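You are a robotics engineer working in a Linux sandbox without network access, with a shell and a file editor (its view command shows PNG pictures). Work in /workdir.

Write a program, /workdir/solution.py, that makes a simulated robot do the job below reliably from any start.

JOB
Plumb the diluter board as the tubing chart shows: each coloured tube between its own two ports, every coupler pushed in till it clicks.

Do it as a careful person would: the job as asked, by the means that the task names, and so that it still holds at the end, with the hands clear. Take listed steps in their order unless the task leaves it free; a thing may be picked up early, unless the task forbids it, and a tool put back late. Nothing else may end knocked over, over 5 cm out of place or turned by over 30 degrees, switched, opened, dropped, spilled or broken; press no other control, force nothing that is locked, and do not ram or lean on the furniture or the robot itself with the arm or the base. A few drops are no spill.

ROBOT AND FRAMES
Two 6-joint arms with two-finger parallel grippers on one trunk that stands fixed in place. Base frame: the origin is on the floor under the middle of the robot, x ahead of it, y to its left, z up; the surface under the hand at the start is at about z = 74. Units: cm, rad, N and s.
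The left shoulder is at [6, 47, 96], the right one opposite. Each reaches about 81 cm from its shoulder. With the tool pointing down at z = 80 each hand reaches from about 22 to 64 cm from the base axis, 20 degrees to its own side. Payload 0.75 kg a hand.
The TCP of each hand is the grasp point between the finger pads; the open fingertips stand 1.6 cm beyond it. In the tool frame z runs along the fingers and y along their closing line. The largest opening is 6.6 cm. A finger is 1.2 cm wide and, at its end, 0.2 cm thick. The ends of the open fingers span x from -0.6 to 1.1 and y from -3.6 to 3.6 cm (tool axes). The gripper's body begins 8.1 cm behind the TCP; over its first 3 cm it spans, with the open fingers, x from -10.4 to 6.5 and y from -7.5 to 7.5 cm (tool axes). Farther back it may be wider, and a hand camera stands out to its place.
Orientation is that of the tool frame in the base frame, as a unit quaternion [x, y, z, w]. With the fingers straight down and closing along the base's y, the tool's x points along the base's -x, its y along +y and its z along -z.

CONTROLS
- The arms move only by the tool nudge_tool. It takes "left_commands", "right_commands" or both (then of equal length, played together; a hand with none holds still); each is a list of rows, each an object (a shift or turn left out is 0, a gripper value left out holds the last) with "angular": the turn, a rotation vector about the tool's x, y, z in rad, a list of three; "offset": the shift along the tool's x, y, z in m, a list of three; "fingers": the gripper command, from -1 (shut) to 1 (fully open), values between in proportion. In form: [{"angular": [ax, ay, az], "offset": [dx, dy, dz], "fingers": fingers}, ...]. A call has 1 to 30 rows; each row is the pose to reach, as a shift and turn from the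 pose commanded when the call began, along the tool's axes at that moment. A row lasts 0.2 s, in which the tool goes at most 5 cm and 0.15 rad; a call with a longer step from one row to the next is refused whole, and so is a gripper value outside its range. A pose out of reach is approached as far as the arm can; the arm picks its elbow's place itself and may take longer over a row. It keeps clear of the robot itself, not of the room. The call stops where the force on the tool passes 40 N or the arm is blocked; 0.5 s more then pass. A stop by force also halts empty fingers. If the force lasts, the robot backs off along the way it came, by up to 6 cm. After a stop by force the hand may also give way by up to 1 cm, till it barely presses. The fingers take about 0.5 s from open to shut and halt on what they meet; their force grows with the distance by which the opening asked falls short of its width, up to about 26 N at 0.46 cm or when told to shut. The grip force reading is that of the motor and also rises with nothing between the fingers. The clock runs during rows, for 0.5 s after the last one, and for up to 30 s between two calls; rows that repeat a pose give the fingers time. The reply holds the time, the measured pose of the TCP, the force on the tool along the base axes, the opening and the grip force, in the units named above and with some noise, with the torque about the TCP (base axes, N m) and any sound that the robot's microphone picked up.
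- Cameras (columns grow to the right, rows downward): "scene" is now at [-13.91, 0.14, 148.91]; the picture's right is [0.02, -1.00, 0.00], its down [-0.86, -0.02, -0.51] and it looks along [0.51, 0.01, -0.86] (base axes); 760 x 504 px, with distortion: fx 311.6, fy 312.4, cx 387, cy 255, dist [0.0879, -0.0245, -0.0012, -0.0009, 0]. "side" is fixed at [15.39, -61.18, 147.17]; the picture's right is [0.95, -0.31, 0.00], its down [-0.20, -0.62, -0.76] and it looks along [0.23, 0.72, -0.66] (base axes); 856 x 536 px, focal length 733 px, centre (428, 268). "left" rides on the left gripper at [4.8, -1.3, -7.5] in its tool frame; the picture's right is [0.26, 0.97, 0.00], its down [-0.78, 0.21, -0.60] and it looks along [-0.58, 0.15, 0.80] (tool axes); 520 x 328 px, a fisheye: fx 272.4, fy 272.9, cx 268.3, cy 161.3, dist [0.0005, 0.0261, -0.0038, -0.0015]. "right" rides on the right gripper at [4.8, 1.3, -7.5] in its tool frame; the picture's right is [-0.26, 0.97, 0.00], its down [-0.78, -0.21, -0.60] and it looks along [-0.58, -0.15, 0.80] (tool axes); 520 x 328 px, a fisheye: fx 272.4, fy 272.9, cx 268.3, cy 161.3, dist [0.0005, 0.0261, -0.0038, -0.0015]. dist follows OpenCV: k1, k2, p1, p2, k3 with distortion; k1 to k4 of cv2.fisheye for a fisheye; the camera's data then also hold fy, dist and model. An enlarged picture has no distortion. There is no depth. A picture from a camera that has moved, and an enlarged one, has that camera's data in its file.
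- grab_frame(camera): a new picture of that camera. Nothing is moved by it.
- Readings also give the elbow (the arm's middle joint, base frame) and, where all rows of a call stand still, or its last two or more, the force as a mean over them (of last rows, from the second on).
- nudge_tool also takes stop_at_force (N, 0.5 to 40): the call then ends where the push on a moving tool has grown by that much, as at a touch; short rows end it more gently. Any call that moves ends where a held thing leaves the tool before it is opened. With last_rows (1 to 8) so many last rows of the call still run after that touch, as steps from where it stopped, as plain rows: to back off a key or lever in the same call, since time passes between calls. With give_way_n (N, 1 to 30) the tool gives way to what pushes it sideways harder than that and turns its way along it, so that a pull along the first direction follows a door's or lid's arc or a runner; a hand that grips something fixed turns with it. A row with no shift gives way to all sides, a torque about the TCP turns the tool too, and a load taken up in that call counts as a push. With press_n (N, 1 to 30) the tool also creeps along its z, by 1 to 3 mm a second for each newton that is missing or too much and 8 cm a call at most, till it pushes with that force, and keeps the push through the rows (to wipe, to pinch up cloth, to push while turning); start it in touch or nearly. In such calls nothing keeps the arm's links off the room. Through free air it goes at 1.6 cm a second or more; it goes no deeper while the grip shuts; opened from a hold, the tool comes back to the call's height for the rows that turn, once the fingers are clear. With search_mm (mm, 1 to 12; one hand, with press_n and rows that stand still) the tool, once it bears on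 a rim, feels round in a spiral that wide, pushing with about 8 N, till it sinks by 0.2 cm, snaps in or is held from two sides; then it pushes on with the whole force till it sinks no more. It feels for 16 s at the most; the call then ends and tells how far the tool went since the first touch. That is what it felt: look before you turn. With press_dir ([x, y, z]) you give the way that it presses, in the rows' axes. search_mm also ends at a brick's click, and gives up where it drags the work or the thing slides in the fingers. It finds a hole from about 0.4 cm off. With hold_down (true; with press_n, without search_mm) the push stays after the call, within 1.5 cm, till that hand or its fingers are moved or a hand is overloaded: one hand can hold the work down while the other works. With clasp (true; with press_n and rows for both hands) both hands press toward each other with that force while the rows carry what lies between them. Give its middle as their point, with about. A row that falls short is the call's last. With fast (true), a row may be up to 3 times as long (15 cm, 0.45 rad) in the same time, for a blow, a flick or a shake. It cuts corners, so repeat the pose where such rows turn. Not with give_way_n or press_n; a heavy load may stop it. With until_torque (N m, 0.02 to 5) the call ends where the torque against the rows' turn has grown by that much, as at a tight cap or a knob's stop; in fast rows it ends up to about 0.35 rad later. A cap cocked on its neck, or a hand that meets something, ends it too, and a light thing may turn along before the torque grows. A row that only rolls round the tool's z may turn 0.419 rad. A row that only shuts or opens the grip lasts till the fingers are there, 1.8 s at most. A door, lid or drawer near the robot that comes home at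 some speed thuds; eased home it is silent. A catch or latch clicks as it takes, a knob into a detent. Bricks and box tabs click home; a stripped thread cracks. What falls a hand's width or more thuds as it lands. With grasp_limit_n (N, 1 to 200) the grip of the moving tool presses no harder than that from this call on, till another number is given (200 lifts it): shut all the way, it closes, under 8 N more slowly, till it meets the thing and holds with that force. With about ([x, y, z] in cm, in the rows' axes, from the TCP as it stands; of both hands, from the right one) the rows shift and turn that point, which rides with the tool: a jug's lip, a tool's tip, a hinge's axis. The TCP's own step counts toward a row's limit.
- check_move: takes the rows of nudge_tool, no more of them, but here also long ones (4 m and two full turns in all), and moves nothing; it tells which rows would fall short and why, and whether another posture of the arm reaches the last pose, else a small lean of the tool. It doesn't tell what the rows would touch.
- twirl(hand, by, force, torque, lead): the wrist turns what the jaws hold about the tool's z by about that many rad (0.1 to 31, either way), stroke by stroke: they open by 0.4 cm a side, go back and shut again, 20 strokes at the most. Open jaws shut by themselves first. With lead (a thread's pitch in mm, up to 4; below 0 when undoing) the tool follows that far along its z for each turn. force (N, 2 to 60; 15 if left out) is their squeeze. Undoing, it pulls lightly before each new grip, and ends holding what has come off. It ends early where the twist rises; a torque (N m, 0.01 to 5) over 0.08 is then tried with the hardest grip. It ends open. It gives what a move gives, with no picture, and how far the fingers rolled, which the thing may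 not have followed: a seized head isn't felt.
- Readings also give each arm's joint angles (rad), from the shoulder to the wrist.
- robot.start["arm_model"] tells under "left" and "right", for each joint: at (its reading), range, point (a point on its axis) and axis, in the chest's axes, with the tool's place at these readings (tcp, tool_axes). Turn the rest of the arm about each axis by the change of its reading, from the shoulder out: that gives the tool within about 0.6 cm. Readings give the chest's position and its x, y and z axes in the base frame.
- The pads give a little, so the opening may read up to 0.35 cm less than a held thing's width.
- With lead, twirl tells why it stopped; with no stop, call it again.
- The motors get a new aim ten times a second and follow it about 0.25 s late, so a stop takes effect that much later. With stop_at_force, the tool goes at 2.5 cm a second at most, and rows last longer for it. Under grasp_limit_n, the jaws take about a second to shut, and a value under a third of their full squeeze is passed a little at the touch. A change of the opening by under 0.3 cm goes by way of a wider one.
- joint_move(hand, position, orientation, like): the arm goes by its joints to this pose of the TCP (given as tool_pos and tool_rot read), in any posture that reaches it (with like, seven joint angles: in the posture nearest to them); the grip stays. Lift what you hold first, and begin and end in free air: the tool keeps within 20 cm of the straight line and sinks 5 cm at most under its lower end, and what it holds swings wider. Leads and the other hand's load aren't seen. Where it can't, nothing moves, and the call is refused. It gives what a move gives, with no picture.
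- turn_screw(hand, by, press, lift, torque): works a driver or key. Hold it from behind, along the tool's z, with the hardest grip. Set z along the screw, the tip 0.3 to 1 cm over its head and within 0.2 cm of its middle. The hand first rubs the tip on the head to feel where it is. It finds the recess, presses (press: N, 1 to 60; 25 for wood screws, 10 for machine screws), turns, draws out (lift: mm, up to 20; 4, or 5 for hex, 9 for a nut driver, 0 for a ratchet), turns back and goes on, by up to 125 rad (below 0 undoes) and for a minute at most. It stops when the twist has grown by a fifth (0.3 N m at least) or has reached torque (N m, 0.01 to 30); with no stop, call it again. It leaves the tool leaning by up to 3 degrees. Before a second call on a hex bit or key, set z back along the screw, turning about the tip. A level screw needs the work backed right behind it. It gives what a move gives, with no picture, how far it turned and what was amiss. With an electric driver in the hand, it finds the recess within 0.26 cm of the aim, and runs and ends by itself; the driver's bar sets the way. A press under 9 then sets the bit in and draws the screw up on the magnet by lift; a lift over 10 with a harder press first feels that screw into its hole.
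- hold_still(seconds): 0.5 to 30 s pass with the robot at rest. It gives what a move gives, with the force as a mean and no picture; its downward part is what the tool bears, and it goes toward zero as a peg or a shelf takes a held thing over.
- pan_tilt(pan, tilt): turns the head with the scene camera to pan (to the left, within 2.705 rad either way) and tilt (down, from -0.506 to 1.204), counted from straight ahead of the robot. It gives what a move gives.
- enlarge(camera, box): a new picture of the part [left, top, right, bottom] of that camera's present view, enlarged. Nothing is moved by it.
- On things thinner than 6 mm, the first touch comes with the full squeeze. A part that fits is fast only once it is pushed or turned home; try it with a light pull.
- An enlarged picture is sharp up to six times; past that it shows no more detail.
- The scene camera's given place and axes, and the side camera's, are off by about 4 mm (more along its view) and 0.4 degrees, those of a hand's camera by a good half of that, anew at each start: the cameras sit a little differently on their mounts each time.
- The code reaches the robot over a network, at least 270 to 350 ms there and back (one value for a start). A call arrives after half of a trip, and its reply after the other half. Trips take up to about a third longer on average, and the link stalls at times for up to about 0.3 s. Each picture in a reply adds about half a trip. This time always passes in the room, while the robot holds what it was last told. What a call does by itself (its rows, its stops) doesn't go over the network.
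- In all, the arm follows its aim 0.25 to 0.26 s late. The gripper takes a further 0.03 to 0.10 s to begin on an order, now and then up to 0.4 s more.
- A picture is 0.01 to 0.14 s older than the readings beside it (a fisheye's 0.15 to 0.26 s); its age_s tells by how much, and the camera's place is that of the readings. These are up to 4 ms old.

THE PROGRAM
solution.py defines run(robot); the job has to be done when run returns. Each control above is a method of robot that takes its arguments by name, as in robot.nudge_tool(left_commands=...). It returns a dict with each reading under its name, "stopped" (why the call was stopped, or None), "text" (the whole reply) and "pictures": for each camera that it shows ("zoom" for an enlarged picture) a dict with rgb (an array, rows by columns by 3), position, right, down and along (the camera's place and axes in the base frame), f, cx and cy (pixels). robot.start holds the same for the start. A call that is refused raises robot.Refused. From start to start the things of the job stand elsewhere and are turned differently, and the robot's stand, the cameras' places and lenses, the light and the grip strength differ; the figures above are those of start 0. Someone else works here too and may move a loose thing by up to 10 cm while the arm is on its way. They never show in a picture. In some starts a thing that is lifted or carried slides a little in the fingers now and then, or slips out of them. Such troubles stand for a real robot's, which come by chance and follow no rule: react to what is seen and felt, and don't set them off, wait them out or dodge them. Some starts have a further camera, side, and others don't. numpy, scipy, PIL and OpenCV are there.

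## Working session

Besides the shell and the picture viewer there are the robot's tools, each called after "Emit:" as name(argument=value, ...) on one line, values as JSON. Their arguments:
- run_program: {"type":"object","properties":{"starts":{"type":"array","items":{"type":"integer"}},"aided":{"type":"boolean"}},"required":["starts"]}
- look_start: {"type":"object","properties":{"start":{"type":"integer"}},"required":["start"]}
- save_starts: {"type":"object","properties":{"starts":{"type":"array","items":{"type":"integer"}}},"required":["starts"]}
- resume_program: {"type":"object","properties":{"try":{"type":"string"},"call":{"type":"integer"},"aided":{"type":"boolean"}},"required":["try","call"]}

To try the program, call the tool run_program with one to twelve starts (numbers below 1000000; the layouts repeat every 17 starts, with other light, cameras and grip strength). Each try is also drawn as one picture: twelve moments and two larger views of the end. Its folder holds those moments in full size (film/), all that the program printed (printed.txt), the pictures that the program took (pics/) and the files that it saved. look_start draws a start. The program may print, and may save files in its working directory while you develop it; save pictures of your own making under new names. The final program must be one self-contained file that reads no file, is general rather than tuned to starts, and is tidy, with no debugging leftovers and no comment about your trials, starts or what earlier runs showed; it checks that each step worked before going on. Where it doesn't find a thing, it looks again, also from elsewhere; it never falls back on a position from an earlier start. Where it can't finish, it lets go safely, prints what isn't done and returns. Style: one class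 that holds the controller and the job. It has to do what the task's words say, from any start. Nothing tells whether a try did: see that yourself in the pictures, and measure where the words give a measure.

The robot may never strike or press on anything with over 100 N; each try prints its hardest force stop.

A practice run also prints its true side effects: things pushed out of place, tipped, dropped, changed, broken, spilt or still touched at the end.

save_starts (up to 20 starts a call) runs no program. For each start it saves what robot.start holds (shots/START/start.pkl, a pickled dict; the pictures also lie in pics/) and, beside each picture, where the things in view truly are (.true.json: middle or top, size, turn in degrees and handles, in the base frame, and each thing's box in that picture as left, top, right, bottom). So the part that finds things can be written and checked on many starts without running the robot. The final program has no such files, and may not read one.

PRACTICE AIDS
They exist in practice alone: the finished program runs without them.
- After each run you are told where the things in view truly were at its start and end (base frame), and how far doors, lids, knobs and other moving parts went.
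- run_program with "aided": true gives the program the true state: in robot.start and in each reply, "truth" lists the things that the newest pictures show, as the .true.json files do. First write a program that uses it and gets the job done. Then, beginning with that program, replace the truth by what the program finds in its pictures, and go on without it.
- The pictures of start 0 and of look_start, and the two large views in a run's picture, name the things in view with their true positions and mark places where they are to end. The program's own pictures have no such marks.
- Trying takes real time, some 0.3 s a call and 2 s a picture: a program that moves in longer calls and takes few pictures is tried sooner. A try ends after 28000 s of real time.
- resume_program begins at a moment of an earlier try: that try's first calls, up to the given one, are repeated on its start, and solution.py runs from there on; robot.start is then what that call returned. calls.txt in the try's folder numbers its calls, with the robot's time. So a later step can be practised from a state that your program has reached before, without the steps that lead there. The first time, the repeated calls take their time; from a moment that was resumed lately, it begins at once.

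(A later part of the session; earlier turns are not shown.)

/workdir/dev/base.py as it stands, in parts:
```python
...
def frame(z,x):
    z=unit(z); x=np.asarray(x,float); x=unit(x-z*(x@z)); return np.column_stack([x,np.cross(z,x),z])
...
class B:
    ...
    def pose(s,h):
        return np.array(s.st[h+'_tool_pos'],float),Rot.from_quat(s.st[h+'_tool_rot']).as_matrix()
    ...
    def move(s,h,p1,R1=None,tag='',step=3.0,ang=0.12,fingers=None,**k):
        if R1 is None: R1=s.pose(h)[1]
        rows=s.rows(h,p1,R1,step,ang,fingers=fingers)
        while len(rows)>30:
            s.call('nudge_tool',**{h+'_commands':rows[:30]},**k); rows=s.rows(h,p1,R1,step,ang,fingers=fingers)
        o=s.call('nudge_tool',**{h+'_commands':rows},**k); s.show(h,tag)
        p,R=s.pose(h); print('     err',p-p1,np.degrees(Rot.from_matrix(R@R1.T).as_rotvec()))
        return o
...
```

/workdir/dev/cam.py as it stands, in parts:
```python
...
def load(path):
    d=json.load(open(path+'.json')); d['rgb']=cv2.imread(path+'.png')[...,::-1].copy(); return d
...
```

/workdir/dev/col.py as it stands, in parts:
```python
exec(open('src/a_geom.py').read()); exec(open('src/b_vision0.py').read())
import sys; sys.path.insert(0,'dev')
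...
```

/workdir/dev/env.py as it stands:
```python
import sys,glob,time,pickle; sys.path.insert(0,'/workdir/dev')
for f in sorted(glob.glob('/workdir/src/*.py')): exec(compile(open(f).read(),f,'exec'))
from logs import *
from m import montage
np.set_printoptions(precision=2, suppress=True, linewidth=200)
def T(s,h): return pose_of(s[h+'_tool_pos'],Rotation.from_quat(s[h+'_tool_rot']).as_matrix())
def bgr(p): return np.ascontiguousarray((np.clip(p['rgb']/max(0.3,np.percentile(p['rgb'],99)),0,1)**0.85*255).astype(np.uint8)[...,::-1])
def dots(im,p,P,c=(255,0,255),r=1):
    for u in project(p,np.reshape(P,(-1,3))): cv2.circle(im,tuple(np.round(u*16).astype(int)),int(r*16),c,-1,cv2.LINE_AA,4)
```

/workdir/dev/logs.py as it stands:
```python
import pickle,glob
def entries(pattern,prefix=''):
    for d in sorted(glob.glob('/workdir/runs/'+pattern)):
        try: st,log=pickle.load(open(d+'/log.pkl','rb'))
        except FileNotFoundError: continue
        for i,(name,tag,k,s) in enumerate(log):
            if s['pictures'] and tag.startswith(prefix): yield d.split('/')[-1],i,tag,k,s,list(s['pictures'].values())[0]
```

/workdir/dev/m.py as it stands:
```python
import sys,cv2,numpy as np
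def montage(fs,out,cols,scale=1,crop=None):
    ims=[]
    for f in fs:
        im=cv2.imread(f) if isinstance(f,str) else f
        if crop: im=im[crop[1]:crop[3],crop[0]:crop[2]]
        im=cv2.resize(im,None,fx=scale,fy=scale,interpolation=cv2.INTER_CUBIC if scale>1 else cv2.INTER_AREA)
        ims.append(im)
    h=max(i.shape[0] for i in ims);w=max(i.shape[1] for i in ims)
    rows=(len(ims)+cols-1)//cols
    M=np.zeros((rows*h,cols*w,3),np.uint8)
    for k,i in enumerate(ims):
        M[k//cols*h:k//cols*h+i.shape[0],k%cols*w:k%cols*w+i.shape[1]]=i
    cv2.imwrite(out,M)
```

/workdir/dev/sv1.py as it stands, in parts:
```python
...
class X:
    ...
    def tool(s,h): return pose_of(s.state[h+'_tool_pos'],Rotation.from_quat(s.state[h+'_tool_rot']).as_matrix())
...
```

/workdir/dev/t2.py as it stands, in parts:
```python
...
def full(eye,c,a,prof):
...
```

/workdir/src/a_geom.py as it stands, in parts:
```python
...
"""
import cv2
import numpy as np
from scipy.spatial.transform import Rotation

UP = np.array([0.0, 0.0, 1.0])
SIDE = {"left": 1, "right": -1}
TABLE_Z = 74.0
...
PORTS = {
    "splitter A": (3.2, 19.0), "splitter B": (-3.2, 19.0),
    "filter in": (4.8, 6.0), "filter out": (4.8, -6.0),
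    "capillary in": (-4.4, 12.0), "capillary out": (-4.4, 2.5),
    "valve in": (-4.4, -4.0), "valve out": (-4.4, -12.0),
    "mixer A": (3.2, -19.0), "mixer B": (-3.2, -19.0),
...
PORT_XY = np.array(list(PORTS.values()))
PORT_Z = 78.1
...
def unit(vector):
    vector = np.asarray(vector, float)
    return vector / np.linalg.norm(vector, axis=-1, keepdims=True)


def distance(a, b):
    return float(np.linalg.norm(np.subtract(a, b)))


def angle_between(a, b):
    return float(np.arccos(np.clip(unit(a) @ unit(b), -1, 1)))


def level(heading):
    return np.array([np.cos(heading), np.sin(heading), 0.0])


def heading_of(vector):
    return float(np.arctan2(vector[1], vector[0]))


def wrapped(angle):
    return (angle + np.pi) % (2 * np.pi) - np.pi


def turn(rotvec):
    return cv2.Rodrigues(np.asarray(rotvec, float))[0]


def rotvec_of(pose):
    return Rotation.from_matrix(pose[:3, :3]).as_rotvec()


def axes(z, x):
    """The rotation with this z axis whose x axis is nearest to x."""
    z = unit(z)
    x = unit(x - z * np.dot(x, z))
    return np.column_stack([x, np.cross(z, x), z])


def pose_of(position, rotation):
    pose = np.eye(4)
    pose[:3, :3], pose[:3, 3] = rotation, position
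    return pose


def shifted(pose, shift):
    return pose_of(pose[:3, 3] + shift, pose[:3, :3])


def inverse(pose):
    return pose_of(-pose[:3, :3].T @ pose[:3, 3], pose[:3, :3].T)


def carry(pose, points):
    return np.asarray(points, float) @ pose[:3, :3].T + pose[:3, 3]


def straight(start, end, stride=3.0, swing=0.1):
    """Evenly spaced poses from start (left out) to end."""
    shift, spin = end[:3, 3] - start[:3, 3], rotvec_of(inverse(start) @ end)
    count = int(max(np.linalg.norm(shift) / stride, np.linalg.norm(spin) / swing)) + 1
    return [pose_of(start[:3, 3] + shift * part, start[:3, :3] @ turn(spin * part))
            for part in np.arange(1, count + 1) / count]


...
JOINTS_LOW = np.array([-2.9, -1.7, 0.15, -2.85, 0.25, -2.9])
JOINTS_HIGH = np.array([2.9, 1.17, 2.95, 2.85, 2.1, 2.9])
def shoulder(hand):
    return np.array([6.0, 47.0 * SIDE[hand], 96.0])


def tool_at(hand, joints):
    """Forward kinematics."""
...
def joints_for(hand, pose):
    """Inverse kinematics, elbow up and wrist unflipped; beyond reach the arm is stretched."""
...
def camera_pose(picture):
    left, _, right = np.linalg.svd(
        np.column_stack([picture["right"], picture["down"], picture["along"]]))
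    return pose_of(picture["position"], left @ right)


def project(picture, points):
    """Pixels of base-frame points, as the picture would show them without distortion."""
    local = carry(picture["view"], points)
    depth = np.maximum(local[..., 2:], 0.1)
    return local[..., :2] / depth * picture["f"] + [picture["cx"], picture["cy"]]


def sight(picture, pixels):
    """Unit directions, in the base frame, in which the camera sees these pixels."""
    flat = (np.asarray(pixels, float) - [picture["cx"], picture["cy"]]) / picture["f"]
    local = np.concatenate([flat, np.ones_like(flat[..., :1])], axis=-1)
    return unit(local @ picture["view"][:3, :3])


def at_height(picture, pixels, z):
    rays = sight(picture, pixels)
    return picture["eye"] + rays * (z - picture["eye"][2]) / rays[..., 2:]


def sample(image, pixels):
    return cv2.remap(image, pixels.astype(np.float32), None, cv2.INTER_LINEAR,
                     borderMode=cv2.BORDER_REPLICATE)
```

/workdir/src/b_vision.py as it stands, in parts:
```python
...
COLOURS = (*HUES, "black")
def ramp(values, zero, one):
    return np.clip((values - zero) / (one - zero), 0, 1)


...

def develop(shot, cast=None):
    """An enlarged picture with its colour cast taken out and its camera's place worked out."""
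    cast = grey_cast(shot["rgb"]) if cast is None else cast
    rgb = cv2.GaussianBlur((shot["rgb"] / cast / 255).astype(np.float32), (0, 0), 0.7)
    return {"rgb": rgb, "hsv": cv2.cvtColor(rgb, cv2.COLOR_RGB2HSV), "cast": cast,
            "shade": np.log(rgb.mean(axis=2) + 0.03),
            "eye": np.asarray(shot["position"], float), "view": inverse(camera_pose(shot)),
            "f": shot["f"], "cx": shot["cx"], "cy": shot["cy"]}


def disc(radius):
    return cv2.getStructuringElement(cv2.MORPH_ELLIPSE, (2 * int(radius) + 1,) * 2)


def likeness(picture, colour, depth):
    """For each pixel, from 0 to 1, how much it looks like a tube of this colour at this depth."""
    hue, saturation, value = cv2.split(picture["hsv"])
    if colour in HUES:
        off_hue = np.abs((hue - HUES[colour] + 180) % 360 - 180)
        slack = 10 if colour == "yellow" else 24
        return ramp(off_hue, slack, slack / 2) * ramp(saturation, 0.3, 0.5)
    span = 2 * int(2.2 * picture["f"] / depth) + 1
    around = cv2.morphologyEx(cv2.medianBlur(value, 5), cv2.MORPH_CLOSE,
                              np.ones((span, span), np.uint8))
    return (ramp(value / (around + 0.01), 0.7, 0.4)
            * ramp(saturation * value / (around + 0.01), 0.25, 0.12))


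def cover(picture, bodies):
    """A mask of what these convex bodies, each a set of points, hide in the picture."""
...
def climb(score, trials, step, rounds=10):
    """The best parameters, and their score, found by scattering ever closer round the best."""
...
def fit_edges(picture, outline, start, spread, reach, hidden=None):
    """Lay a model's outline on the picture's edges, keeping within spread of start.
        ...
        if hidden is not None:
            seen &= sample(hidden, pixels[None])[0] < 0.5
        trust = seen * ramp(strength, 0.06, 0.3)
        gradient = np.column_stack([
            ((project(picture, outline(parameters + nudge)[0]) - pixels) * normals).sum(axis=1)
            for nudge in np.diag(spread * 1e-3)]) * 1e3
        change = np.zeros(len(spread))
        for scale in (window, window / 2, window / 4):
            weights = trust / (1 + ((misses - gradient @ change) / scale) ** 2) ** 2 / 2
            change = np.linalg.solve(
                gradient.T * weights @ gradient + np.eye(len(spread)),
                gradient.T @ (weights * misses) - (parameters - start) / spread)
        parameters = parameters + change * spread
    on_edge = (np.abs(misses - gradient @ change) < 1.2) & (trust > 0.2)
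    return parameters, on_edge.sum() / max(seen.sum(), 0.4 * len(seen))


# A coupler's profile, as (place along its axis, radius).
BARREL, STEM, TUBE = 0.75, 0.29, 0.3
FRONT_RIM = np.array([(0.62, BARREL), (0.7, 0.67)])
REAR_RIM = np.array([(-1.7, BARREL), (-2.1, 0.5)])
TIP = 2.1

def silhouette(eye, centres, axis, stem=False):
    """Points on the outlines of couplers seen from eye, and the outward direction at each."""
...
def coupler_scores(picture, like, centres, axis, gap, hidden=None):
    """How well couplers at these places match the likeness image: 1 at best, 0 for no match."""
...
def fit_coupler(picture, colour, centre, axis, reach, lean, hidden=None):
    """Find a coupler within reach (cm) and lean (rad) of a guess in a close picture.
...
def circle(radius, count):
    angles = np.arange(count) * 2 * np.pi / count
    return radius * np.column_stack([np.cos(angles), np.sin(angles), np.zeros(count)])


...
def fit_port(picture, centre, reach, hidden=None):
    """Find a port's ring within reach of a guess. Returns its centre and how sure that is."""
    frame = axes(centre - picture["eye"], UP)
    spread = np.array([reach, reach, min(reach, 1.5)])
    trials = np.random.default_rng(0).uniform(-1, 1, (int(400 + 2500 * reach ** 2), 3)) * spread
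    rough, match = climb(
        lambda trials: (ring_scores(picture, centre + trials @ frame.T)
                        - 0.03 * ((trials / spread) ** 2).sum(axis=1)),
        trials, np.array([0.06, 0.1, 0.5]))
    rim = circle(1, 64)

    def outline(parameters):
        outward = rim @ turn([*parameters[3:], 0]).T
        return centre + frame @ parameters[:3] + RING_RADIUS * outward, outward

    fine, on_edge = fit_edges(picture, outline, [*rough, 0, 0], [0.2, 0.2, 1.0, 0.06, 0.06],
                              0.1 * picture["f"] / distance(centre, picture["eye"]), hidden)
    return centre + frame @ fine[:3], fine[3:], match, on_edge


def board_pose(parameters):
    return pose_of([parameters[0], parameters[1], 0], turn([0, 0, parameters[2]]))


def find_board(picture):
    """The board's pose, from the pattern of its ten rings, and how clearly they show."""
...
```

View /workdir/view/a.png

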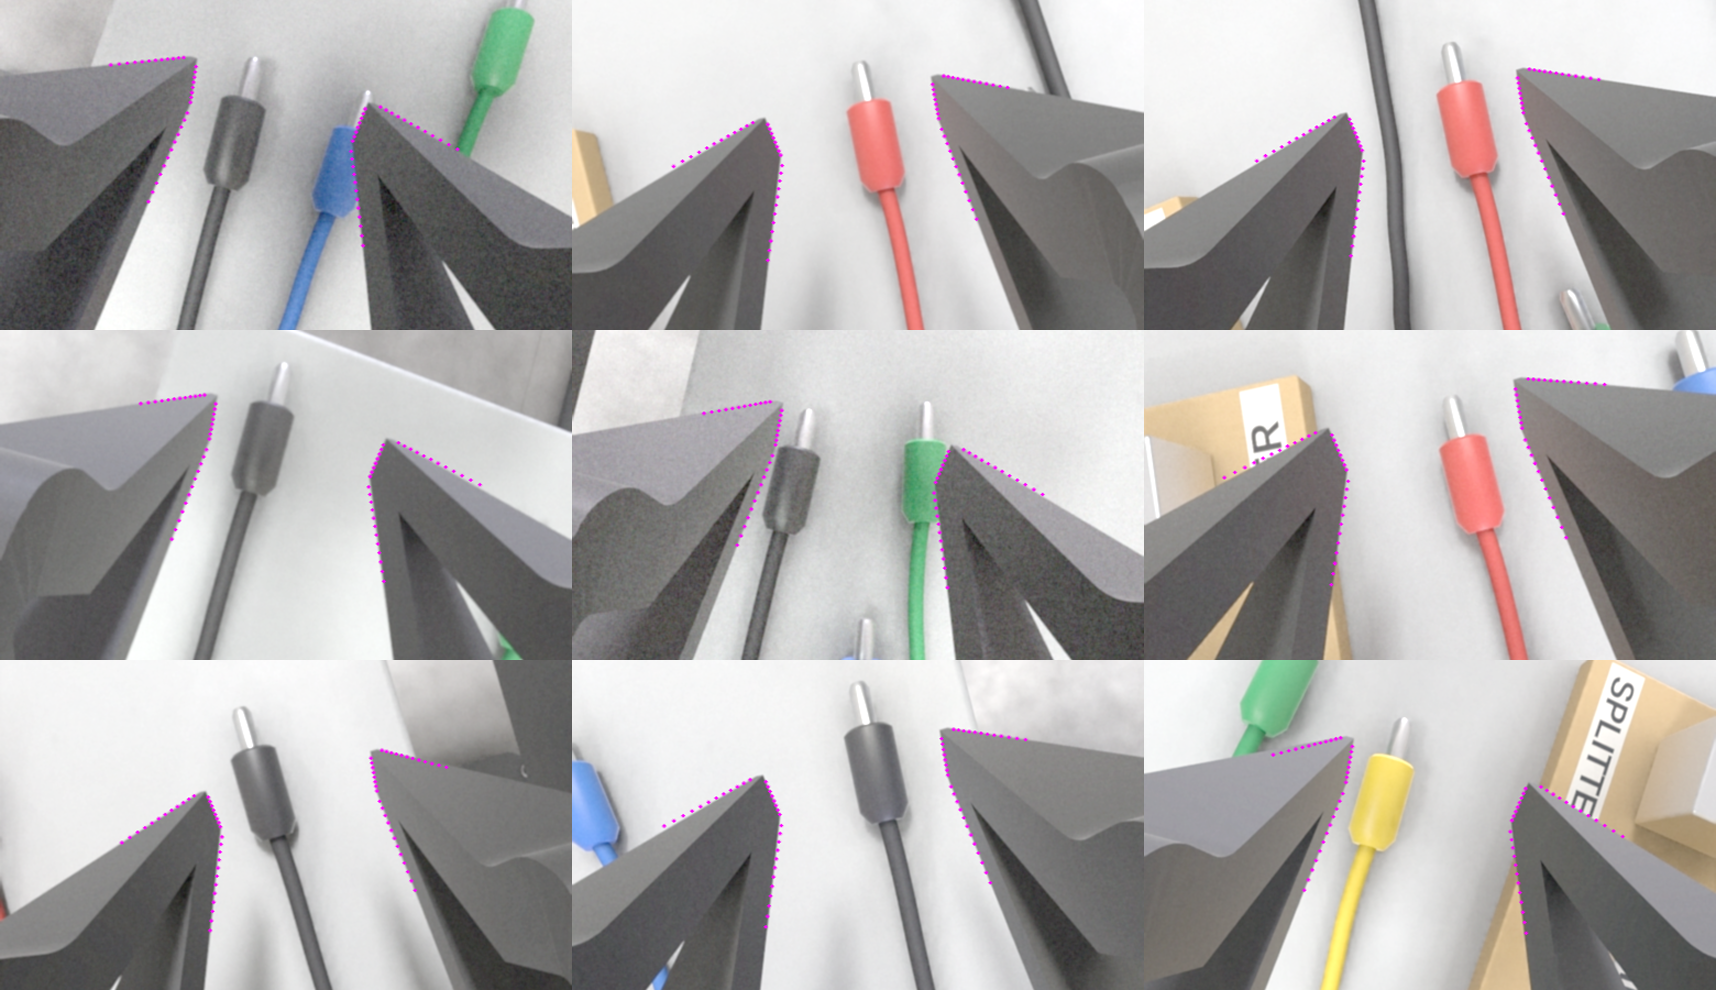

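```bash
cd /workdir; python3 - <<'EOF'
s=open('src/b_vision.py').read()
s=s.replace("""BARREL, STEM, TUBE = 0.75, 0.29, 0.3
FRONT_RIM = np.array([(0.62, BARREL), (0.7, 0.67)])
REAR_RIM = np.array([(-1.7, BARREL), (-2.1, 0.5)])
""","""BARREL, STEM = 0.74, 0.28
FRONT_RIM = np.array([(0.62, BARREL), (0.7, 0.66)])
REAR_RIM = np.array([(-1.7, BARREL), (-2.1, 0.49)])
""")
s=s.replace("(((misses - gradient @ change) / scale) ** 2) ** 2 / 2","XX").replace("weights = trust / (1 + ((misses - gradient @ change) / scale) ** 2) ** 2 / 2","weights = 2 * trust / (1 + ((misses - gradient @ change) / scale) ** 2) ** 2")
s+='''

def finger_points(opening, sign, back, x, y):
    """Points of a finger, back from its end: x from -1 to 1 across it, y from 0 to 1 outward."""
    back, x, y = np.broadcast_arrays(back, x, y)
    thickness = (1 - y) * 0.088 * back + y * (0.17 + 0.29 * back)
    return np.stack([x * (0.55 + 0.27 * back), sign * (opening / 2 + thickness), 1.6 - back], axis=-1)


def finger_cover(picture, tool, opening):
    corners = np.meshgrid([0, 6.0], [-1, 1], [0, 1])
    return cover(picture, [carry(tool, finger_points(opening, sign, *corners).reshape(-1, 3))
                           for sign in (1, -1)])


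def fit_fingers(picture, tool, opening):
    """How far the fingers seem to lie from their place, in tool axes, and how sure that is."""
    back, across = np.linspace(0.15, 1.6, 10), np.linspace(-0.75, 0.75, 10)
    points = np.concatenate([finger_points(opening, sign, *edge) for sign in (1, -1)
                             for edge in ((back, 1, 1), (back, -1, 0), (0, across, 0))])
    outward = np.repeat(unit([direction for sign in (1, -1) for direction in
                              ((1, 0.3 * sign, 0.8), (0, -sign, 0), (0, -sign, 0))]), 10, axis=0)

    def score(trials):
        outside, inside = (sample(picture["shade"], project(
            picture, carry(tool, points + gap * outward + trials[:, None]))) for gap in (0.1, -0.1))
        return np.tanh(2 * (outside - inside)).mean(axis=1)

    rough, _ = climb(score, np.random.default_rng(0).uniform(-1, 1, (4000, 3)), np.full(3, 0.1))
    return fit_edges(picture, lambda shift: (carry(tool, points + shift), outward @ tool[:3, :3].T),
                     rough, np.full(3, 0.3), 0.06 * picture["f"] / 10)


def thick_spots(like, radius, count):
    """Pixels in the middle of the thickest patches of a likeness image, the thickest first."""
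    mean = cv2.GaussianBlur(like, (0, 0), 0.6 * radius)
    spots = np.argwhere((mean == cv2.dilate(mean, disc(2 * radius))) & (mean > 0.35))
    kept = []
    for spot in spots[np.argsort(-mean[tuple(spots.T)])][:50 * count]:
        if len(kept) < count and all(distance(spot[::-1], other) > 2 * radius for other in kept):
            kept.append(spot[::-1].astype(float))
    return kept


def read_chart(picture, board):
    """The two ports of each colour, as the dots on the chart behind the board show; or None."""
    hue, saturation, _ = cv2.split(cv2.blur(picture["hsv"], (5, 5)))
    field = (np.abs(hue - 42) < 14) & (saturation > 0.14) & (saturation < 0.42)
    field = field * (1 - cover(picture, [carry(board, [(x, y, z) for x in (-60, 9) for y in (-40, 40)
                                                       for z in (TABLE_Z, 75.5)])]))
    field = cv2.morphologyEx(field.astype(np.uint8), cv2.MORPH_OPEN, disc(2))
    contours, _ = cv2.findContours(field, cv2.RETR_EXTERNAL, cv2.CHAIN_APPROX_SIMPLE)
    if not contours:
        return None
    sheet = cv2.fillConvexPoly(np.zeros(field.shape, np.float32),
                               cv2.convexHull(max(contours, key=cv2.contourArea)), 1)
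    depth = distance(carry(board, [18, 0, 87]), picture["eye"])
    dots = [dot for colour in COLOURS for dot in
            thick_spots(likeness(picture, colour, depth) * sheet, 0.7 * picture["f"] / depth, 2)]
    if len(dots) != len(PORTS):
        return None
    dots, pattern = np.array(dots), -PORT_XY[:, ::-1]
    scaled = [(points - points.mean(axis=0)) / points.std(axis=0) * pattern.std(axis=0)
              for points in (dots, pattern)]
    _, order = linear_sum_assignment(cdist(*scaled, "sqeuclidean"))
    mapping, _ = cv2.findHomography(dots, pattern[order])
    if mapping is None or np.abs(
            cv2.perspectiveTransform(dots[None], mapping)[0] - pattern[order]).max() > 1.2:
        return None
    names = np.array(list(PORTS))[order].reshape(-1, 2).tolist()
    return dict(zip(COLOURS, names))


def resting_coupler(picture, like, board, pixel, outward_from=None):
    """The coupler that best explains a thick patch of the overview, and its score.

    It lies flat, or stands on its tip if its tube arches over from the port outward_from."""
    below = carry(inverse(board), at_height(picture, pixel, 76.0))
    floor = 75.2 if (np.abs(below[:2]) < [7.7, 21.5]).all() else TABLE_Z

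    def placed(trials):
        heading, dip = trials[..., 2], np.clip(trials[..., 3], 0, 1.5)
        axis = np.stack([np.cos(heading) * np.cos(dip), np.sin(heading) * np.cos(dip),
                         -np.sin(dip)], axis=-1)
        height = floor + np.maximum(2.8 * np.sin(dip), 1.3 * np.sin(dip) + 0.75 * np.cos(dip))
        return at_height(picture, pixel + trials[..., :2], height[..., None]) + 0.7 * axis, axis

    def score(trials):
        centres, axis = placed(trials)
        if outward_from is None:
            oddness = np.abs(axis[:, 2])
        else:
            usual = 0.6 * unit((centres - outward_from) * [1, 1, 0]) - 0.8 * UP
            oddness = 0.5 * np.linalg.norm(axis - usual, axis=1)
        return coupler_scores(picture, like, centres, axis, 0.2) - 0.15 * oddness

    scale = picture["f"] / distance(picture["eye"], carry(board, below))
    trials = np.random.default_rng(0).uniform([-0.5 * scale, -0.5 * scale, -np.pi, -0.5],
                                              [0.5 * scale, 0.5 * scale, np.pi, 1.4], (1000, 4))
    best, match = climb(score, trials, np.array([0.15 * scale, 0.15 * scale, 0.15, 0.15]), 8)
    return placed(best), match
'''
open('src/b_vision.py','w').write(s)
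s=open('src/a_geom.py').read()
s=s.replace("from scipy.spatial.transform import Rotation","from scipy.optimize import linear_sum_assignment\nfrom scipy.spatial import cKDTree\nfrom scipy.spatial.distance import cdist\nfrom scipy.spatial.transform import Rotation")
open('src/a_geom.py','w').write(s)
EOF
cat > dev/t4.py <<'EOF'
exec(open('/workdir/dev/env.py').read())
ims=[]
ch={d:p for d,i,t,k,s,p in entries('010_*','chart')}
for d,i,t,k,s,p in entries('010_*','table'):
    p=develop(p); B,m=find_board(p); t0=time.time()
    print(d,read_chart(develop(ch[d],p['cast']),B))
    region=cover(p,[carry(B,[(x,y,74.5) for x in (-40,11) for y in (-45,29)])])
    im=bgr(p)
    for col in COLOURS:
        like=likeness(p,col,88)*region
        F=sorted([resting_coupler(p,like,B,u) for u in thick_spots(like,0.7*p['f']/88,30 if col=='black' else 6)],key=lambda f:-f[1])
        tr=np.array([t['centre'] for t in s['truth'] if t['name']==col+' coupler'])
        print('  ',col,[round(f[1],2) for f in F[:5]],[(c-tr[np.argmin(np.linalg.norm(tr-c,axis=1))]).round(1).tolist() for (c,a),m in F[:2]],[round(a[2],2) for (c,a),m in F[:2]])
        for n,((c,a),m) in enumerate(F[:4]): dots(im,p,silhouette(p['eye'],c,a,True)[0],(255,0,255) if n<2 else (255,255,0),0.6)
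    ims.append(im[90:430,100:660]); print(time.time()-t0)
montage(ims[:6],'/workdir/view/a.png',3,1.1)
for d,i,t,k,s,p in entries('010_*','look'):
    h=k['camera']; p=develop(p); print(d[-3:],h[0],*fit_fingers(p,T(s,h),s[h+'_grip_width']),end=' | ')
EOF
python3 dev/t4.py 2>&1 | sed 's/np.float64//g' | cut -c1-1800
```

```text
010_start1 {'blue': ['splitter A', 'filter in'], 'green': ['filter out', 'valve in'], 'red': ['splitter B', 'capillary in'], 'yellow': ['mixer B', 'valve out'], 'black': ['mixer A', 'capillary out']}
   blue [1.0, 1.0, 0.62, 0.47, 0.46] [[0.0, -0.1, 0.0], [-0.5, -0.2, 0.0]] [(-0.0), (-0.0)]
   green [0.99, 0.98, 0.43, 0.43, 0.42] [[-0.2, -0.2, 0.0], [0.1, -0.1, 0.0]] [(-0.0), (-0.0)]
   red [0.99, 0.99, 0.46, 0.45, 0.45] [[-0.4, -0.3, 0.0], [-0.0, -0.2, 0.0]] [(-0.0), (-0.0)]
   yellow [0.97, 0.96, 0.6, 0.57, 0.55] [[-0.2, -0.4, 0.0], [0.2, -0.2, 0.0]] [(-0.0), (-0.0)]
   black [0.83, 0.77, 0.77, 0.7, 0.69] [[-0.0, -0.1, 0.0], [22.5, 16.9, 1.4]] [(-0.0), (-0.44)]
1.274566650390625
010_start11 {'blue': ['filter in', 'splitter A'], 'green': ['filter out', 'valve in'], 'red': ['splitter B', 'capillary in'], 'yellow': ['mixer B', 'valve out'], 'black': ['mixer A', 'capillary out']}
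   blue [0.99, 0.99, 0.69, 0.43, 0.43] [[1.4, 0.3, 0.0], [1.4, 0.4, 0.0]] [(-0.0), (-0.0)]
   green [0.97, 0.96, 0.42, 0.41, 0.41] [[1.4, 0.4, 0.0], [1.4, 0.5, 0.0]] [(-0.0), (-0.0)]
   red [0.99, 0.99, 0.43, 0.42] [[1.5, 0.3, 0.0], [1.5, 0.4, 0.0]] [(-0.0), (-0.0)]
   yellow [0.96, 0.86, 0.61, 0.58, 0.54] [[1.4, 0.6, 0.0], [1.7, 0.3, 0.0]] [(-0.0), (-0.0)]
   black [0.79, 0.75, 0.67, 0.67, 0.67] [[1.4, 0.4, 0.0], [10.0, -15.4, 1.5]] [(-0.0), (-0.46)]
1.1521642208099365
010_start13 {'blue': ['splitter A', 'filter in'], 'green': ['filter out', 'valve in'], 'red': ['splitter B', 'capillary in'], 'yellow': ['valve out', 'mixer B'], 'black': ['mixer A', 'capillary out']}
   blue [0.99, 0.99, 0.64, 0.54, 0.51] [[-0.2, 0.5, 0.0], [-0.1, 0.3, 0.0]] [(-0.0), (-0.0)]
   green [0.98, 0.97, 0.43, 0.42, 0.42] [[-0.1, 0.3, 0.0], [-0.0, 0.2, 0.0]] [(-0.0), (-0.0)]
   red [1.0, 1.0, 0.44, 0.44, 0.43] [[-0.2, 0.4, 0.0], [-0.2, 0.2, 0.1]] [(-0.0), (-0.0)]
   yellow [0.96, 0.91, 0.69, 0.64, 0.61] [[-0.1, 0.2, 0.0], [-0.1, 0.2, 0.0]] [(-0.0), (-0.0)]
   black [0.89, 0.77, 0.77, 0.7, 0.7] [[-0.5, 0.6, 0.0], [-0.1, 0.4, 0.0]] [(-0.0), (-0.0)]
1.314741849899292
010_start3 {'blue': ['filter in', 'splitter A'], 'green': ['filter out', 'valve in'], 'red': ['splitter B', 'capillary in'], 'yellow': ['mixer B', 'valve out'], 'black': ['mixer A', 'capillary out']}
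   blue [0.99, 0.99, 0.63, 0.51, 0.44] [[-0.4, 1.0, 0.0], [-0.4, 1.1, 0.0]] [(-0.0), (-0.0)]
   green [0.98, 0.98, 0.42, 0.41, 0.4] [[-0.3, 1.0, 0.0], [-0.2, 1.2, 0.0]] [(-0.0), (-0.0)]
   red [0.99, 0.99, 0.44, 0.43] [[-0.3, 1.0, 0.0], [-0.2, 1.1, 0.0]] [(-0.0), (-0.0)]
   yellow [0.97, 0.97, 0.55, 0.53, 0.5] [[-0.3, 1.0, 0.0], [-0.2, 1.2, 0.0]] [(-0.0), (-0.0)]
   black [0.89, 0.82, 0.77, 0.69, 0.69] [[-0.5, 1.0, 0.0], [-0.5, 1.2, 0.0]] [(-0.0), (-0.0)]
1.0709071159362793
010_start4 {'blue': ['filter in', 'splitter A'], 'green': ['filter out', 'valve in'], 'red': ['splitter B', 'capillary in'], 'yellow': ['mixer B', 'valve out'], 'black': ['mixer A', 'capillary out']}
   blue [1.0, 0.98, 0.67, 0.46, 0.45] [[-0.8, 0.1, 0.0], [-0.7, 0.2, 0.0]] [(-0.0), (-0.0)]
   green [0.99, 0.98, 0.44, 0.43, 0.42] [[-0.7, 0.2, 0.0], [-0.8, 0.2, 0.0]] [(-0.0), (-0.0)]
   red [0.99, 0.99, 0.44, 0.44, 0.44] [[-0.8, 0.2, 0.0], [-0.8, 0.2, 0.0]] [(-0.0), (-0.0)]
   yellow [0.95, 0.92, 0.57, 0.53, 0.49] [[-0.8, 0.2, 0.0], [-0.8, 0.3, 0.0]] [(-0.0), (-0.0)]
   black [0.91, 0.87, 0.75, 0.71, 0.7] [[-0.8, 0.2, 0.0], [-0.9, 0.2, 0.0]] [(-0.0), (-0.0)]
1.1547987461090088
010_start7 {'blue': ['filter in', 'splitter A'], 'green': ['filter out', 'valve in'], 'red': ['splitter B', 'capillary in'], 'yellow': ['mixer B', 'valve out'], 'black': ['mixer A', 'capillary out']}
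   blue [0.99, 0.99, 0.71, 0.68, 0.44] [[-1.6, -0.6, 0.0], [-1.5, -0.2, 0.0]] [(-0.0), (-0.0)]
   green [0.97, 0.96, 0.44, 0.43, 0.43] [[-1.7, -1.0, 0.0], [-1.5, -0.5, 0.0]] [(-0.0), (-0.0)]
   red [0.99, 0.94, 0.45, 0.44, 0.44] [[-1.5, -0.3, 0.0], [-1.7, -0.6, 0.0]] [(-0.0), (-0.0)]
   yellow [0.98, 0.98, 0.62, 0.58, 0.56] [[-1.7, -1.0, 0.0], [-1.6, -0.7, 0.0]] [(-0.0), (-0.0)]
   black [0.86, 0.81, 0.75, 0.7, 0.69] [[-1.5, -0.4, 0.0], [-1.5, -0.9, 0.0]] [(-0.0), (-0.0)]
1.3084402084350586
010_start8 {'blue': ['filter in', 'splitter A'], 'green': ['filter out', 'valve in'], 'red': ['capillary in', 'splitter B'], 'yellow': ['mixer B', 'valve out'], 'black': ['mixer A', 'capillary out']}
   blue [1.0, 0.99, 0.67, 0.45, 0.44] [[0.3, -0.2, 0.0], [0.3, 0.0, 0.0]] [(-0.0), (-0.0)]
   green [0.96, 0.95, 0.47, 0.41] [[0.3, -0.1, 0.0], [0.2, -0.3, 0.1]] [(-0.0), (-0.11)]
   red [0.99, 0.98, 0.45, 0.44] [[0.3, -0.3, 0.0], [0.3, -0.1, 0.0]] [(-0.0), (-0.0)]
   yellow [0.97, 0.9, 0.52, 0.52, 0.49] [[0.3, -0.2, 0.0], [0.3, -0.3, 0.0]] [(-0.0), (-0.0)]
   black [0.84, 0.84, 0.76, 0.71, 0.69] [[0.2, 0.0, 0.0], [0.3, -0.2, 0.0]] [(-0.0), (-0.0)]
1.1039791107177734
010_start9 {'blue': ['filter in', 'splitter A'], 'green': ['filter out', 'valve in'], 'red': ['splitter B', 'capillary in'], 'yellow': ['valve out', 'mixer B'], 'black': ['mixer A', 'capillary out']}
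   blue [1.0, 0.99, 0.7, 0.44, 0.44] [[0.3, -0.1, 0.0], [0.3, 0.3, 0.0]] [(-0.0), (-0.0)]
   green [0.97, 0.95, 0.42, 0.41, 0.39] [[0.2, 0.1, 0.0], [0.2, -0.2, 0.0]] [(-0.0), (-0.0)]
   red [0.99, 0.98, 0.42, 0.42, 0.42] [[0.1, 0.0, 0.0], [0.2, 0.3, 0.1]] [(-0.0), (-0.0)]
   yellow [0.99, 0.89, 0.46, 0.45, 0.39] [[0.1, -0.2, 0.0], [0.3, 0.1, 0.0]] [(-0.0), (-0.0)]
   black [0.87, 0.84, 0.78, 0.69, 0.68] [[0.2, -0.1, 0.0], [0.2, 0.2, 0.0]] [(-0.0), (-0.0)]
1.2979919910430908
rt1 l [ 0.31 -0.35  0.33] 0.9 | rt1 l [ 0.27 -0.4   0.4 ] 0.8166666666666667 | rt1 r [ 0.07 -0.04  0.34] 0.8833333333333333 | rt1 r [ 0.09 -0.08  0.32] 0.8833333333333333 | t11 l [ 0.54 -0.31  0.03] 0.9 | t11 r [0.12 0.24 0.23] 0.8833333333333333 | t11 r [0.07 0.19 0.25] 0.9 | t13 r [-0.02  0.08  0.47] 0.8666666666666667 | t13 r [-0.06  0.08  0.42] 0.7833333333333333 | rt3 l [0.28 0.22 0.35] 0.85 | rt3 r [-0.1  -0.24  0.22] 0.8833333333333333 | rt3 r [-0.12 -0.19  0.32] 0.8666666666666667 | rt4 l [0.17 0.03 0.34] 0.9 | rt4 l [0.18 0.05 0.39] 0.9 | rt4 r [ 0.74  0.09 -0.45] 0.8333333333333334 | rt4 r [ 0.78  0.07 -0.43] 0.85 | rt7 l [ 0.15 -0.08  0.13] 0.8666666666666667 | rt7 l [ 0.15 -0.06  0.09] 0.8666666666666667 | rt7 r [-0.34 -0.    0.28] 0.95 | rt7 r [-0.32 -0.01  0.2 ] 0.95 | rt8 l [ 0.26 -0.05 -0.05] 0.8666666666666667 | rt8 r [ 0.43 -0.02 -0.17] 0.8333333333333334 | rt8 r [ 0.45  0.01 -0.14] 0.85 | rt9 l [ 0.18 -0.05 -0.14] 0.8333333333333334 | rt9 l [ 0.19 -0.06 -0.13] 0.8666666666666667 | rt9 r [ 0.17  0.11 -0.04] 0.8166666666666667 | rt9 r [ 0.17  0.09 -0.04] 0.8333333333333334 | 
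```

View /workdir/view/a.png

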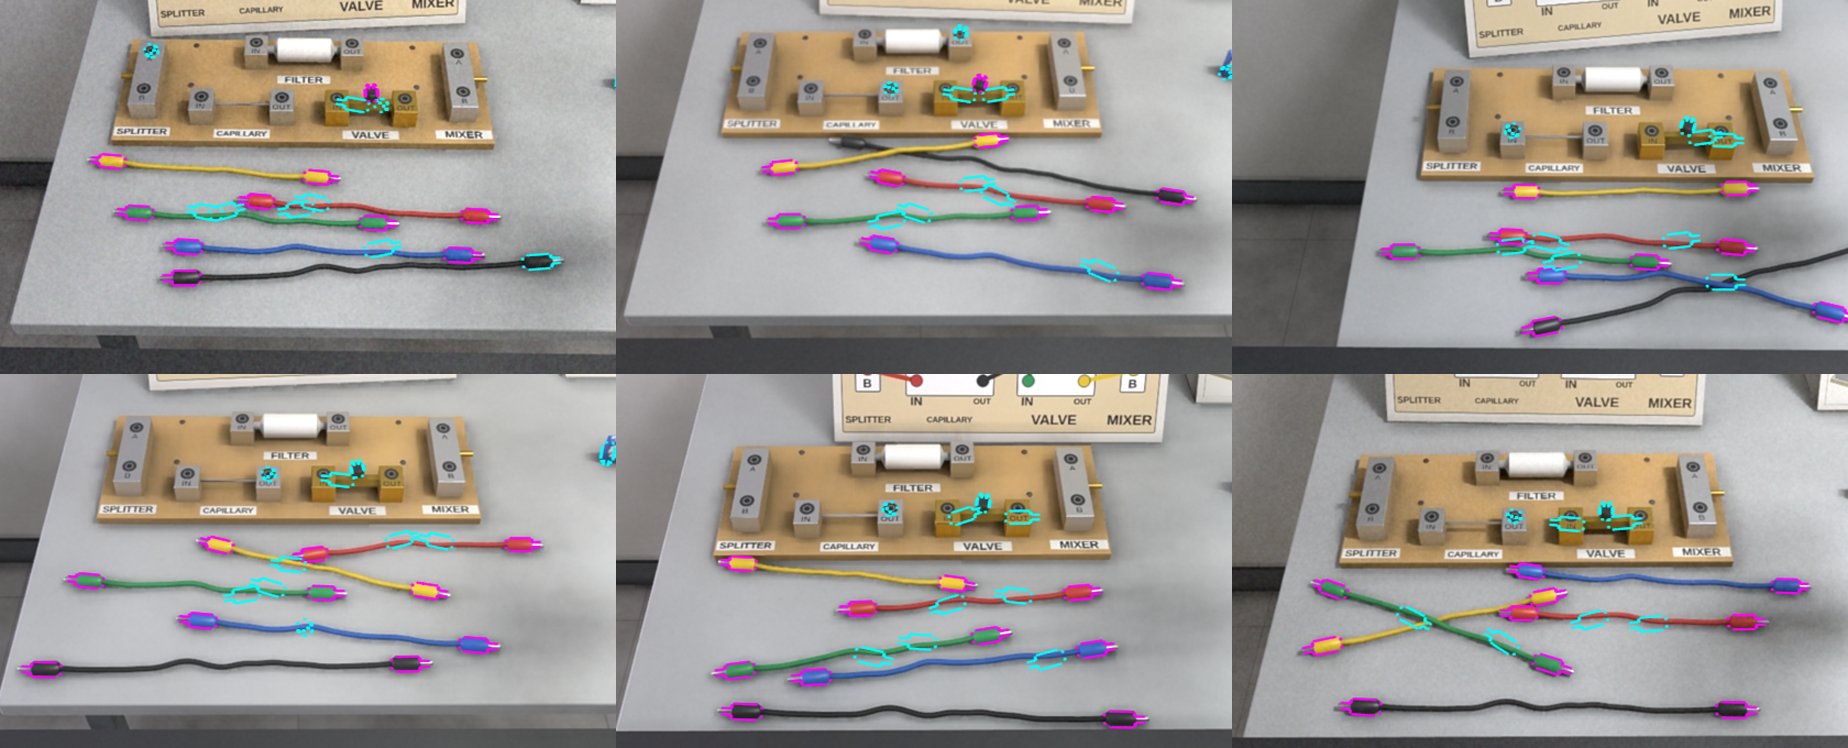

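```bash
cd /workdir; python3 - <<'EOF'
s=open('src/b_vision.py').read()
s=s.replace("""    return (ramp(value / (around + 0.01), 0.7, 0.4)
            * ramp(saturation * value / (around + 0.01), 0.25, 0.12))
""","""    dark = ramp(value / (around + 0.01), 0.72, 0.45)
    dark = cv2.morphologyEx(dark, cv2.MORPH_CLOSE, disc(max(1, 0.15 * picture["f"] / depth)))
    return dark * ramp(saturation * value / (around + 0.01), 0.25, 0.12)
""")
s=s.replace("""    return centre + frame @ fine[:3], fine[3:], match, on_edge
""","""    return centre + frame @ fine[:3], turn([*fine[3:], 0]) @ UP, match, on_edge
""")
s=s.replace("""        return coupler_scores(picture, like, centres, axis, 0.2) - 0.15 * oddness
""","""        end_on = ramp(np.abs(axis @ sight(picture, pixel)), 0.9, 1.0)
        return coupler_scores(picture, like, centres, axis, 0.2) - 0.15 * oddness - 0.3 * end_on
""")
open('src/b_vision.py','w').write(s)
EOF
cat > src/c_plan.py <<'EOF'


# ---------------------------------------------------------------- shapes and ways

GRIP_ANGLE = np.radians(52)     # between the fingers and a coupler that is to be plugged in
FINGER_CORNER = np.array([0.55, 0.0, 1.6])
HELD_WIDTH, PICK_OPENING, WIDE_OPENING = 1.3, 2.7, 5.0
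SEATED_Z, HOVER_Z = 78.85, 82.5
STANDOFF = 0.65                 # of a tube's length: how far a loose end stands from an upright one
DECK_X, DECK_Z = 18.3, 83.0

# The board's parts, as (x from, x to, y from, y to, top).
BOARD_PARTS = np.array(
    [(-8.2, 8.2, -21.8, 21.8, 75.2), (-5.5, 5.2, 17.3, 20.7, PORT_Z),
     (-5.5, 5.2, -20.7, -17.3, PORT_Z), (3.2, 6.4, -4.6, 4.6, 78.4),
     (-5.4, -3.4, -12.0, 12.0, 77.3), (-5.3, -3.5, -8.9, -7.1, 79.2),
     (-0.5, 0.5, 20.7, 23.0, 77.2), (-0.5, 0.5, -23.0, -20.7, 77.2)]
    + [(x - 2.0, x + 1.4, y - 1.5, y + 1.5, PORT_Z) for x, y in PORT_XY if abs(y) < 15])
KNOB = (-4.4, -8.0)


def box_points(low, high, spacing=1.5):
    """Points all over the surface of a box."""
    lines = [np.linspace(a, b, int(np.ceil((b - a) / spacing)) + 1) for a, b in zip(low, high)]
    points = np.stack(np.meshgrid(*lines), axis=-1).reshape(-1, 3)
    return points[((points == low) | (points == high)).any(axis=1)]


@functools.cache
def gripper_points(opening):
    """The surface of a gripper, its cameras and its wrist, in the tool frame."""
    grid = np.meshgrid([0, 0.5, 1, 1.6, 2.4, 3.4, 4.5, 5.6, 6.8, 8], [-1, 0, 1], [0, 1])
    fingers = [finger_points(opening, sign, *grid).reshape(-1, 3) for sign in (1, -1)]
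    return np.concatenate(fingers + [
        box_points((-3.5, -7.5, -10.4), (2.6, 7.5, -8.0)),
        box_points((3.0, -2.4, -11.0), (6.3, 2.4, -7.0)),
        box_points((-11.2, -2.2, -13.8), (-5.0, 2.2, -9.6), 2.1),
        box_points((-3.5, -3.5, -23.0), (3.5, 3.5, -11.0), 2.4)])


@functools.cache
def gripper_tree(opening):
    return cKDTree(gripper_points(opening))


def solid_gaps(points, parts):
    """How far points in the board's frame are from the table, the chart and these parts."""
    x, y, z = np.moveaxis(points, -1, 0)
    gaps = np.minimum(z - TABLE_Z, 11.5 + 0.35 * (z - TABLE_Z) - x)
    low = z < parts[:, 4].max() + 2
    x, y, z = x[low, None], y[low, None], z[low, None]
    beyond = np.stack([np.maximum(parts[:, 0] - x, x - parts[:, 1]),
                       np.maximum(parts[:, 2] - y, y - parts[:, 3]), z - parts[:, 4]])
    outside = np.linalg.norm(np.maximum(beyond, 0), axis=0) + np.minimum(beyond.max(axis=0), 0)
    gaps[low] = np.minimum(gaps[low], outside.min(axis=1))
    return gaps


def arch(first, second, length):
    """Points along a tube whose couplers' centres are this far apart when it lies straight."""
    part = np.linspace(0, 1, 25)[:, None]
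    (start, leave), (end, arrive) = [(centre - TIP * axis, -axis) for centre, axis in (first, second)]
    for handle in np.arange(1.0, length):
        curve = ((1 - part) ** 3 * start + 3 * (1 - part) ** 2 * part * (start + handle * leave)
                 + 3 * (1 - part) * part ** 2 * (end + handle * arrive) + part ** 3 * end)
        if np.linalg.norm(np.diff(curve, axis=0), axis=1).sum() > length - 2 * TIP:
            break
    return curve


def grasp_pose(centre, axis, inward, angle=GRIP_ANGLE):
    """The tool's pose on a coupler, the fingers coming in along inward, at angle to its axis.

    The fingers' ends stay well behind the barrel's front, which has to reach the port."""
    rotation = axes(np.cos(angle) * axis + np.sin(angle) * inward, axis)
    lowest = np.cos(angle) * 2 * FINGER_CORNER[0]
    depth = 0.57 - lowest + 0.25 * ramp(abs(axis[2]), 0.2, 0.6)
    return pose_of(centre - 0.15 * axis + depth * inward - rotation @ FINGER_CORNER, rotation)


def backed_off(grasp, back):
    """The pose from which the fingers slide onto a coupler."""
    return shifted(grasp, back * unit(UP - 2 * grasp[:3, 2]))


def posed_upright(held, centre, heading):
    """The tool's pose that has the held coupler upright at centre, the fingers on this heading."""
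    rotation = axes(-UP, level(heading)) @ axes(held[1], UP).T
    return pose_of(centre - rotation @ held[0], rotation)


def along_line(stops, count):
    """Evenly spaced points on the line through these stops."""
    run = np.concatenate([[0], np.cumsum(np.linalg.norm(np.diff(stops, axis=0), axis=1) + 1e-6)])
    marks = np.linspace(0, run[-1], count)
    return np.column_stack([np.interp(marks, run, column) for column in np.transpose(stops)])


def carrying(start, point, stops, tilt, yaw, timing=(0, 1, 0, 1)):
    """Tool poses that take a point of the tool by the stops, while it tilts and yaws.

    timing gives the shares of the way at which tilting, then yawing, begin and end."""
    stops = np.array([carry(start, point), *stops])
    rate = np.linalg.norm(tilt) / (timing[1] - timing[0]) + abs(yaw) / (timing[3] - timing[2])
    count = int(max(np.linalg.norm(np.diff(stops, axis=0), axis=1).sum() / 2, rate / 0.09)) + 2
    path = []
    for share, place in zip(np.linspace(0, 1, count), along_line(stops, count)):
        rotation = (turn(UP * yaw * ramp(share, *timing[2:]))
                    @ turn(tilt * ramp(share, *timing[:2])) @ start[:3, :3])
        path.append(pose_of(place - rotation @ point, rotation))
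    return path[1:]


def swing_onto(direction, goal):
    """The least turn, as a rotation vector, that takes one direction onto another."""
    normal = np.cross(direction, goal)
    return normal / max(np.linalg.norm(normal), 1e-9) * angle_between(direction, goal)


def trailed(loose, stops, length):
    """Where a tube's loose end comes to stand when the other, upright, goes by the stops."""
    loose = loose[:2]
    for share, held in zip(np.linspace(0, 1, 40), along_line(stops, 40)[:, :2]):
        reach = length * (1 - (1 - STANDOFF) * ramp(share, 0, 0.5))
        loose = held + unit(loose - held) * np.clip(distance(loose, held), 0.55 * length, reach)
    return np.array([*loose, TABLE_Z])
EOF
sed -i 's/^import cv2$/import functools\nimport itertools\n\nimport cv2/' src/a_geom.py
cat > src/d_job.py <<'EOF'


# ---------------------------------------------------------------- the job

PLAY = np.array([0.002, 0.013, 0.009, 0.010, 0.004, 0.005])    # joints' lag from friction
TIMINGS = ((0.05, 0.55, 0.35, 1.0), (0.05, 0.95, 0.05, 0.95), (0.45, 1.0, 0.0, 0.6))
TRIES_PER_TUBE = 10


class Plumber:
    """Finds the board, the chart and the tubes, and plugs the couplers in one at a time.

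    Places are those that the scene camera sees; drift is what each arm's readings add to them.
    """

    def __init__(self, robot):
        self.robot = robot
        self.readings = dict(robot.start)
        self.lenses = robot.start["pictures"]
        self.drift = {hand: np.zeros(3) for hand in SIDE}
        self.lead = {hand: np.zeros(6) for hand in SIDE}
        self.mount = {hand: inverse(self.tool(hand)) @ camera_pose(self.lenses[hand])
                      for hand in SIDE}
        self.cast = {}
        self.board = None
        self.chart = {}
        self.seated = {}
        self.loose = {colour: [] for colour in COLOURS}
        self.lying = {colour: np.zeros((0, 3)) for colour in COLOURS}
        self.length = dict.fromkeys(COLOURS, 20.0)
        self.failures = []

    # ------------------------------------------------------------ moving

    def call(self, control, **arguments):
        reply = getattr(self.robot, control)(**arguments)
        self.readings.update(reply)
        return reply

    def tool(self, hand):
        return pose_of(self.readings[f"{hand}_tool_pos"] - self.drift[hand],
                       Rotation.from_quat(self.readings[f"{hand}_tool_rot"]).as_matrix())

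    def opening(self, hand):
        return self.readings[f"{hand}_grip_width"]

    def joints(self, hand, pose):
        return joints_for(hand, shifted(pose, self.drift[hand]))

    def follow(self, hand, path, opening=None, **options):
        """Take the tool through the poses, each joint led by its lag. False if it was stopped."""
        lead = self.lead[hand]
        targets = [self.joints(hand, pose) for pose in [self.tool(hand), *path]]
        aims = [targets[0] + lead]
        for before, target in zip(targets, targets[1:]):
            lead = np.where(np.abs(target - before) > 8e-4, np.sign(target - before) * PLAY, lead)
            aims.append(target + lead)
        aims_at = [tool_at(hand, aim) for aim in aims]
        origin = aims_at[0]
        poses = [pose for a, b in zip(aims_at, aims_at[1:]) for pose in straight(a, b, 4.8, 0.12)]
        while poses:
            steps = list(itertools.takewhile(lambda step: np.linalg.norm(rotvec_of(step)) < 2.0,
                                             [inverse(origin) @ pose for pose in poses[:30]]))
            rows = [{"offset": list(step[:3, 3] / 100), "angular": list(rotvec_of(step))}
                    for step in steps]
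            if opening is not None:
                rows[0]["fingers"] = opening / 3.3 - 1
            if self.call("nudge_tool", **{f"{hand}_commands": rows}, **options)["stopped"]:
                self.lead[hand] = np.zeros(6)
                return False
            origin, poses = poses[len(rows) - 1], poses[len(rows):]
        reached = self.joints(hand, self.tool(hand))
        self.lead[hand] = np.where(np.abs(reached - targets[0]) > 2e-3, lead,
                                   np.clip(aims[-1] - reached, -PLAY, PLAY))
        return True

    def slide(self, hand, goal, opening=None, stride=2.5):
        """A straight move. False if it is out of reach or was stopped."""
        path = straight(self.tool(hand), goal, stride)
        return self.strain(hand, path, slack=0.09) < np.inf and self.follow(hand, path, opening)

    def settle(self, hand, goal, within=0.15, opening=None):
        """A straight move, made again while the tool rests too far from the goal."""
        for _ in range(3):
            if not self.slide(hand, goal, opening, stride=1.2):
                return False
            if distance(self.tool(hand)[:3, 3], goal[:3, 3]) < within:
                break
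        return True

    def grip(self, hand, opening):
        self.call("nudge_tool", **{f"{hand}_commands": [{"fingers": opening / 3.3 - 1}]})

    def travel(self, hand, goal, opening=WIDE_OPENING):
        """Take the empty hand to a pose by its joints, over whatever is in the way."""
        first, last = self.joints(hand, self.tool(hand)), self.joints(hand, goal)
        count = int(np.abs(last - first).max() / 0.09) + 12
        shares = np.linspace(0, 1, count)[1:, None]
        ways = []
        for hop, wait in ((0, 0), (0.15, 0), (0.2, 0.15), (0.35, 0.2), (0.5, 0.25)):
            joints = first + (last - first) * ramp(shares, wait, 1 - wait)
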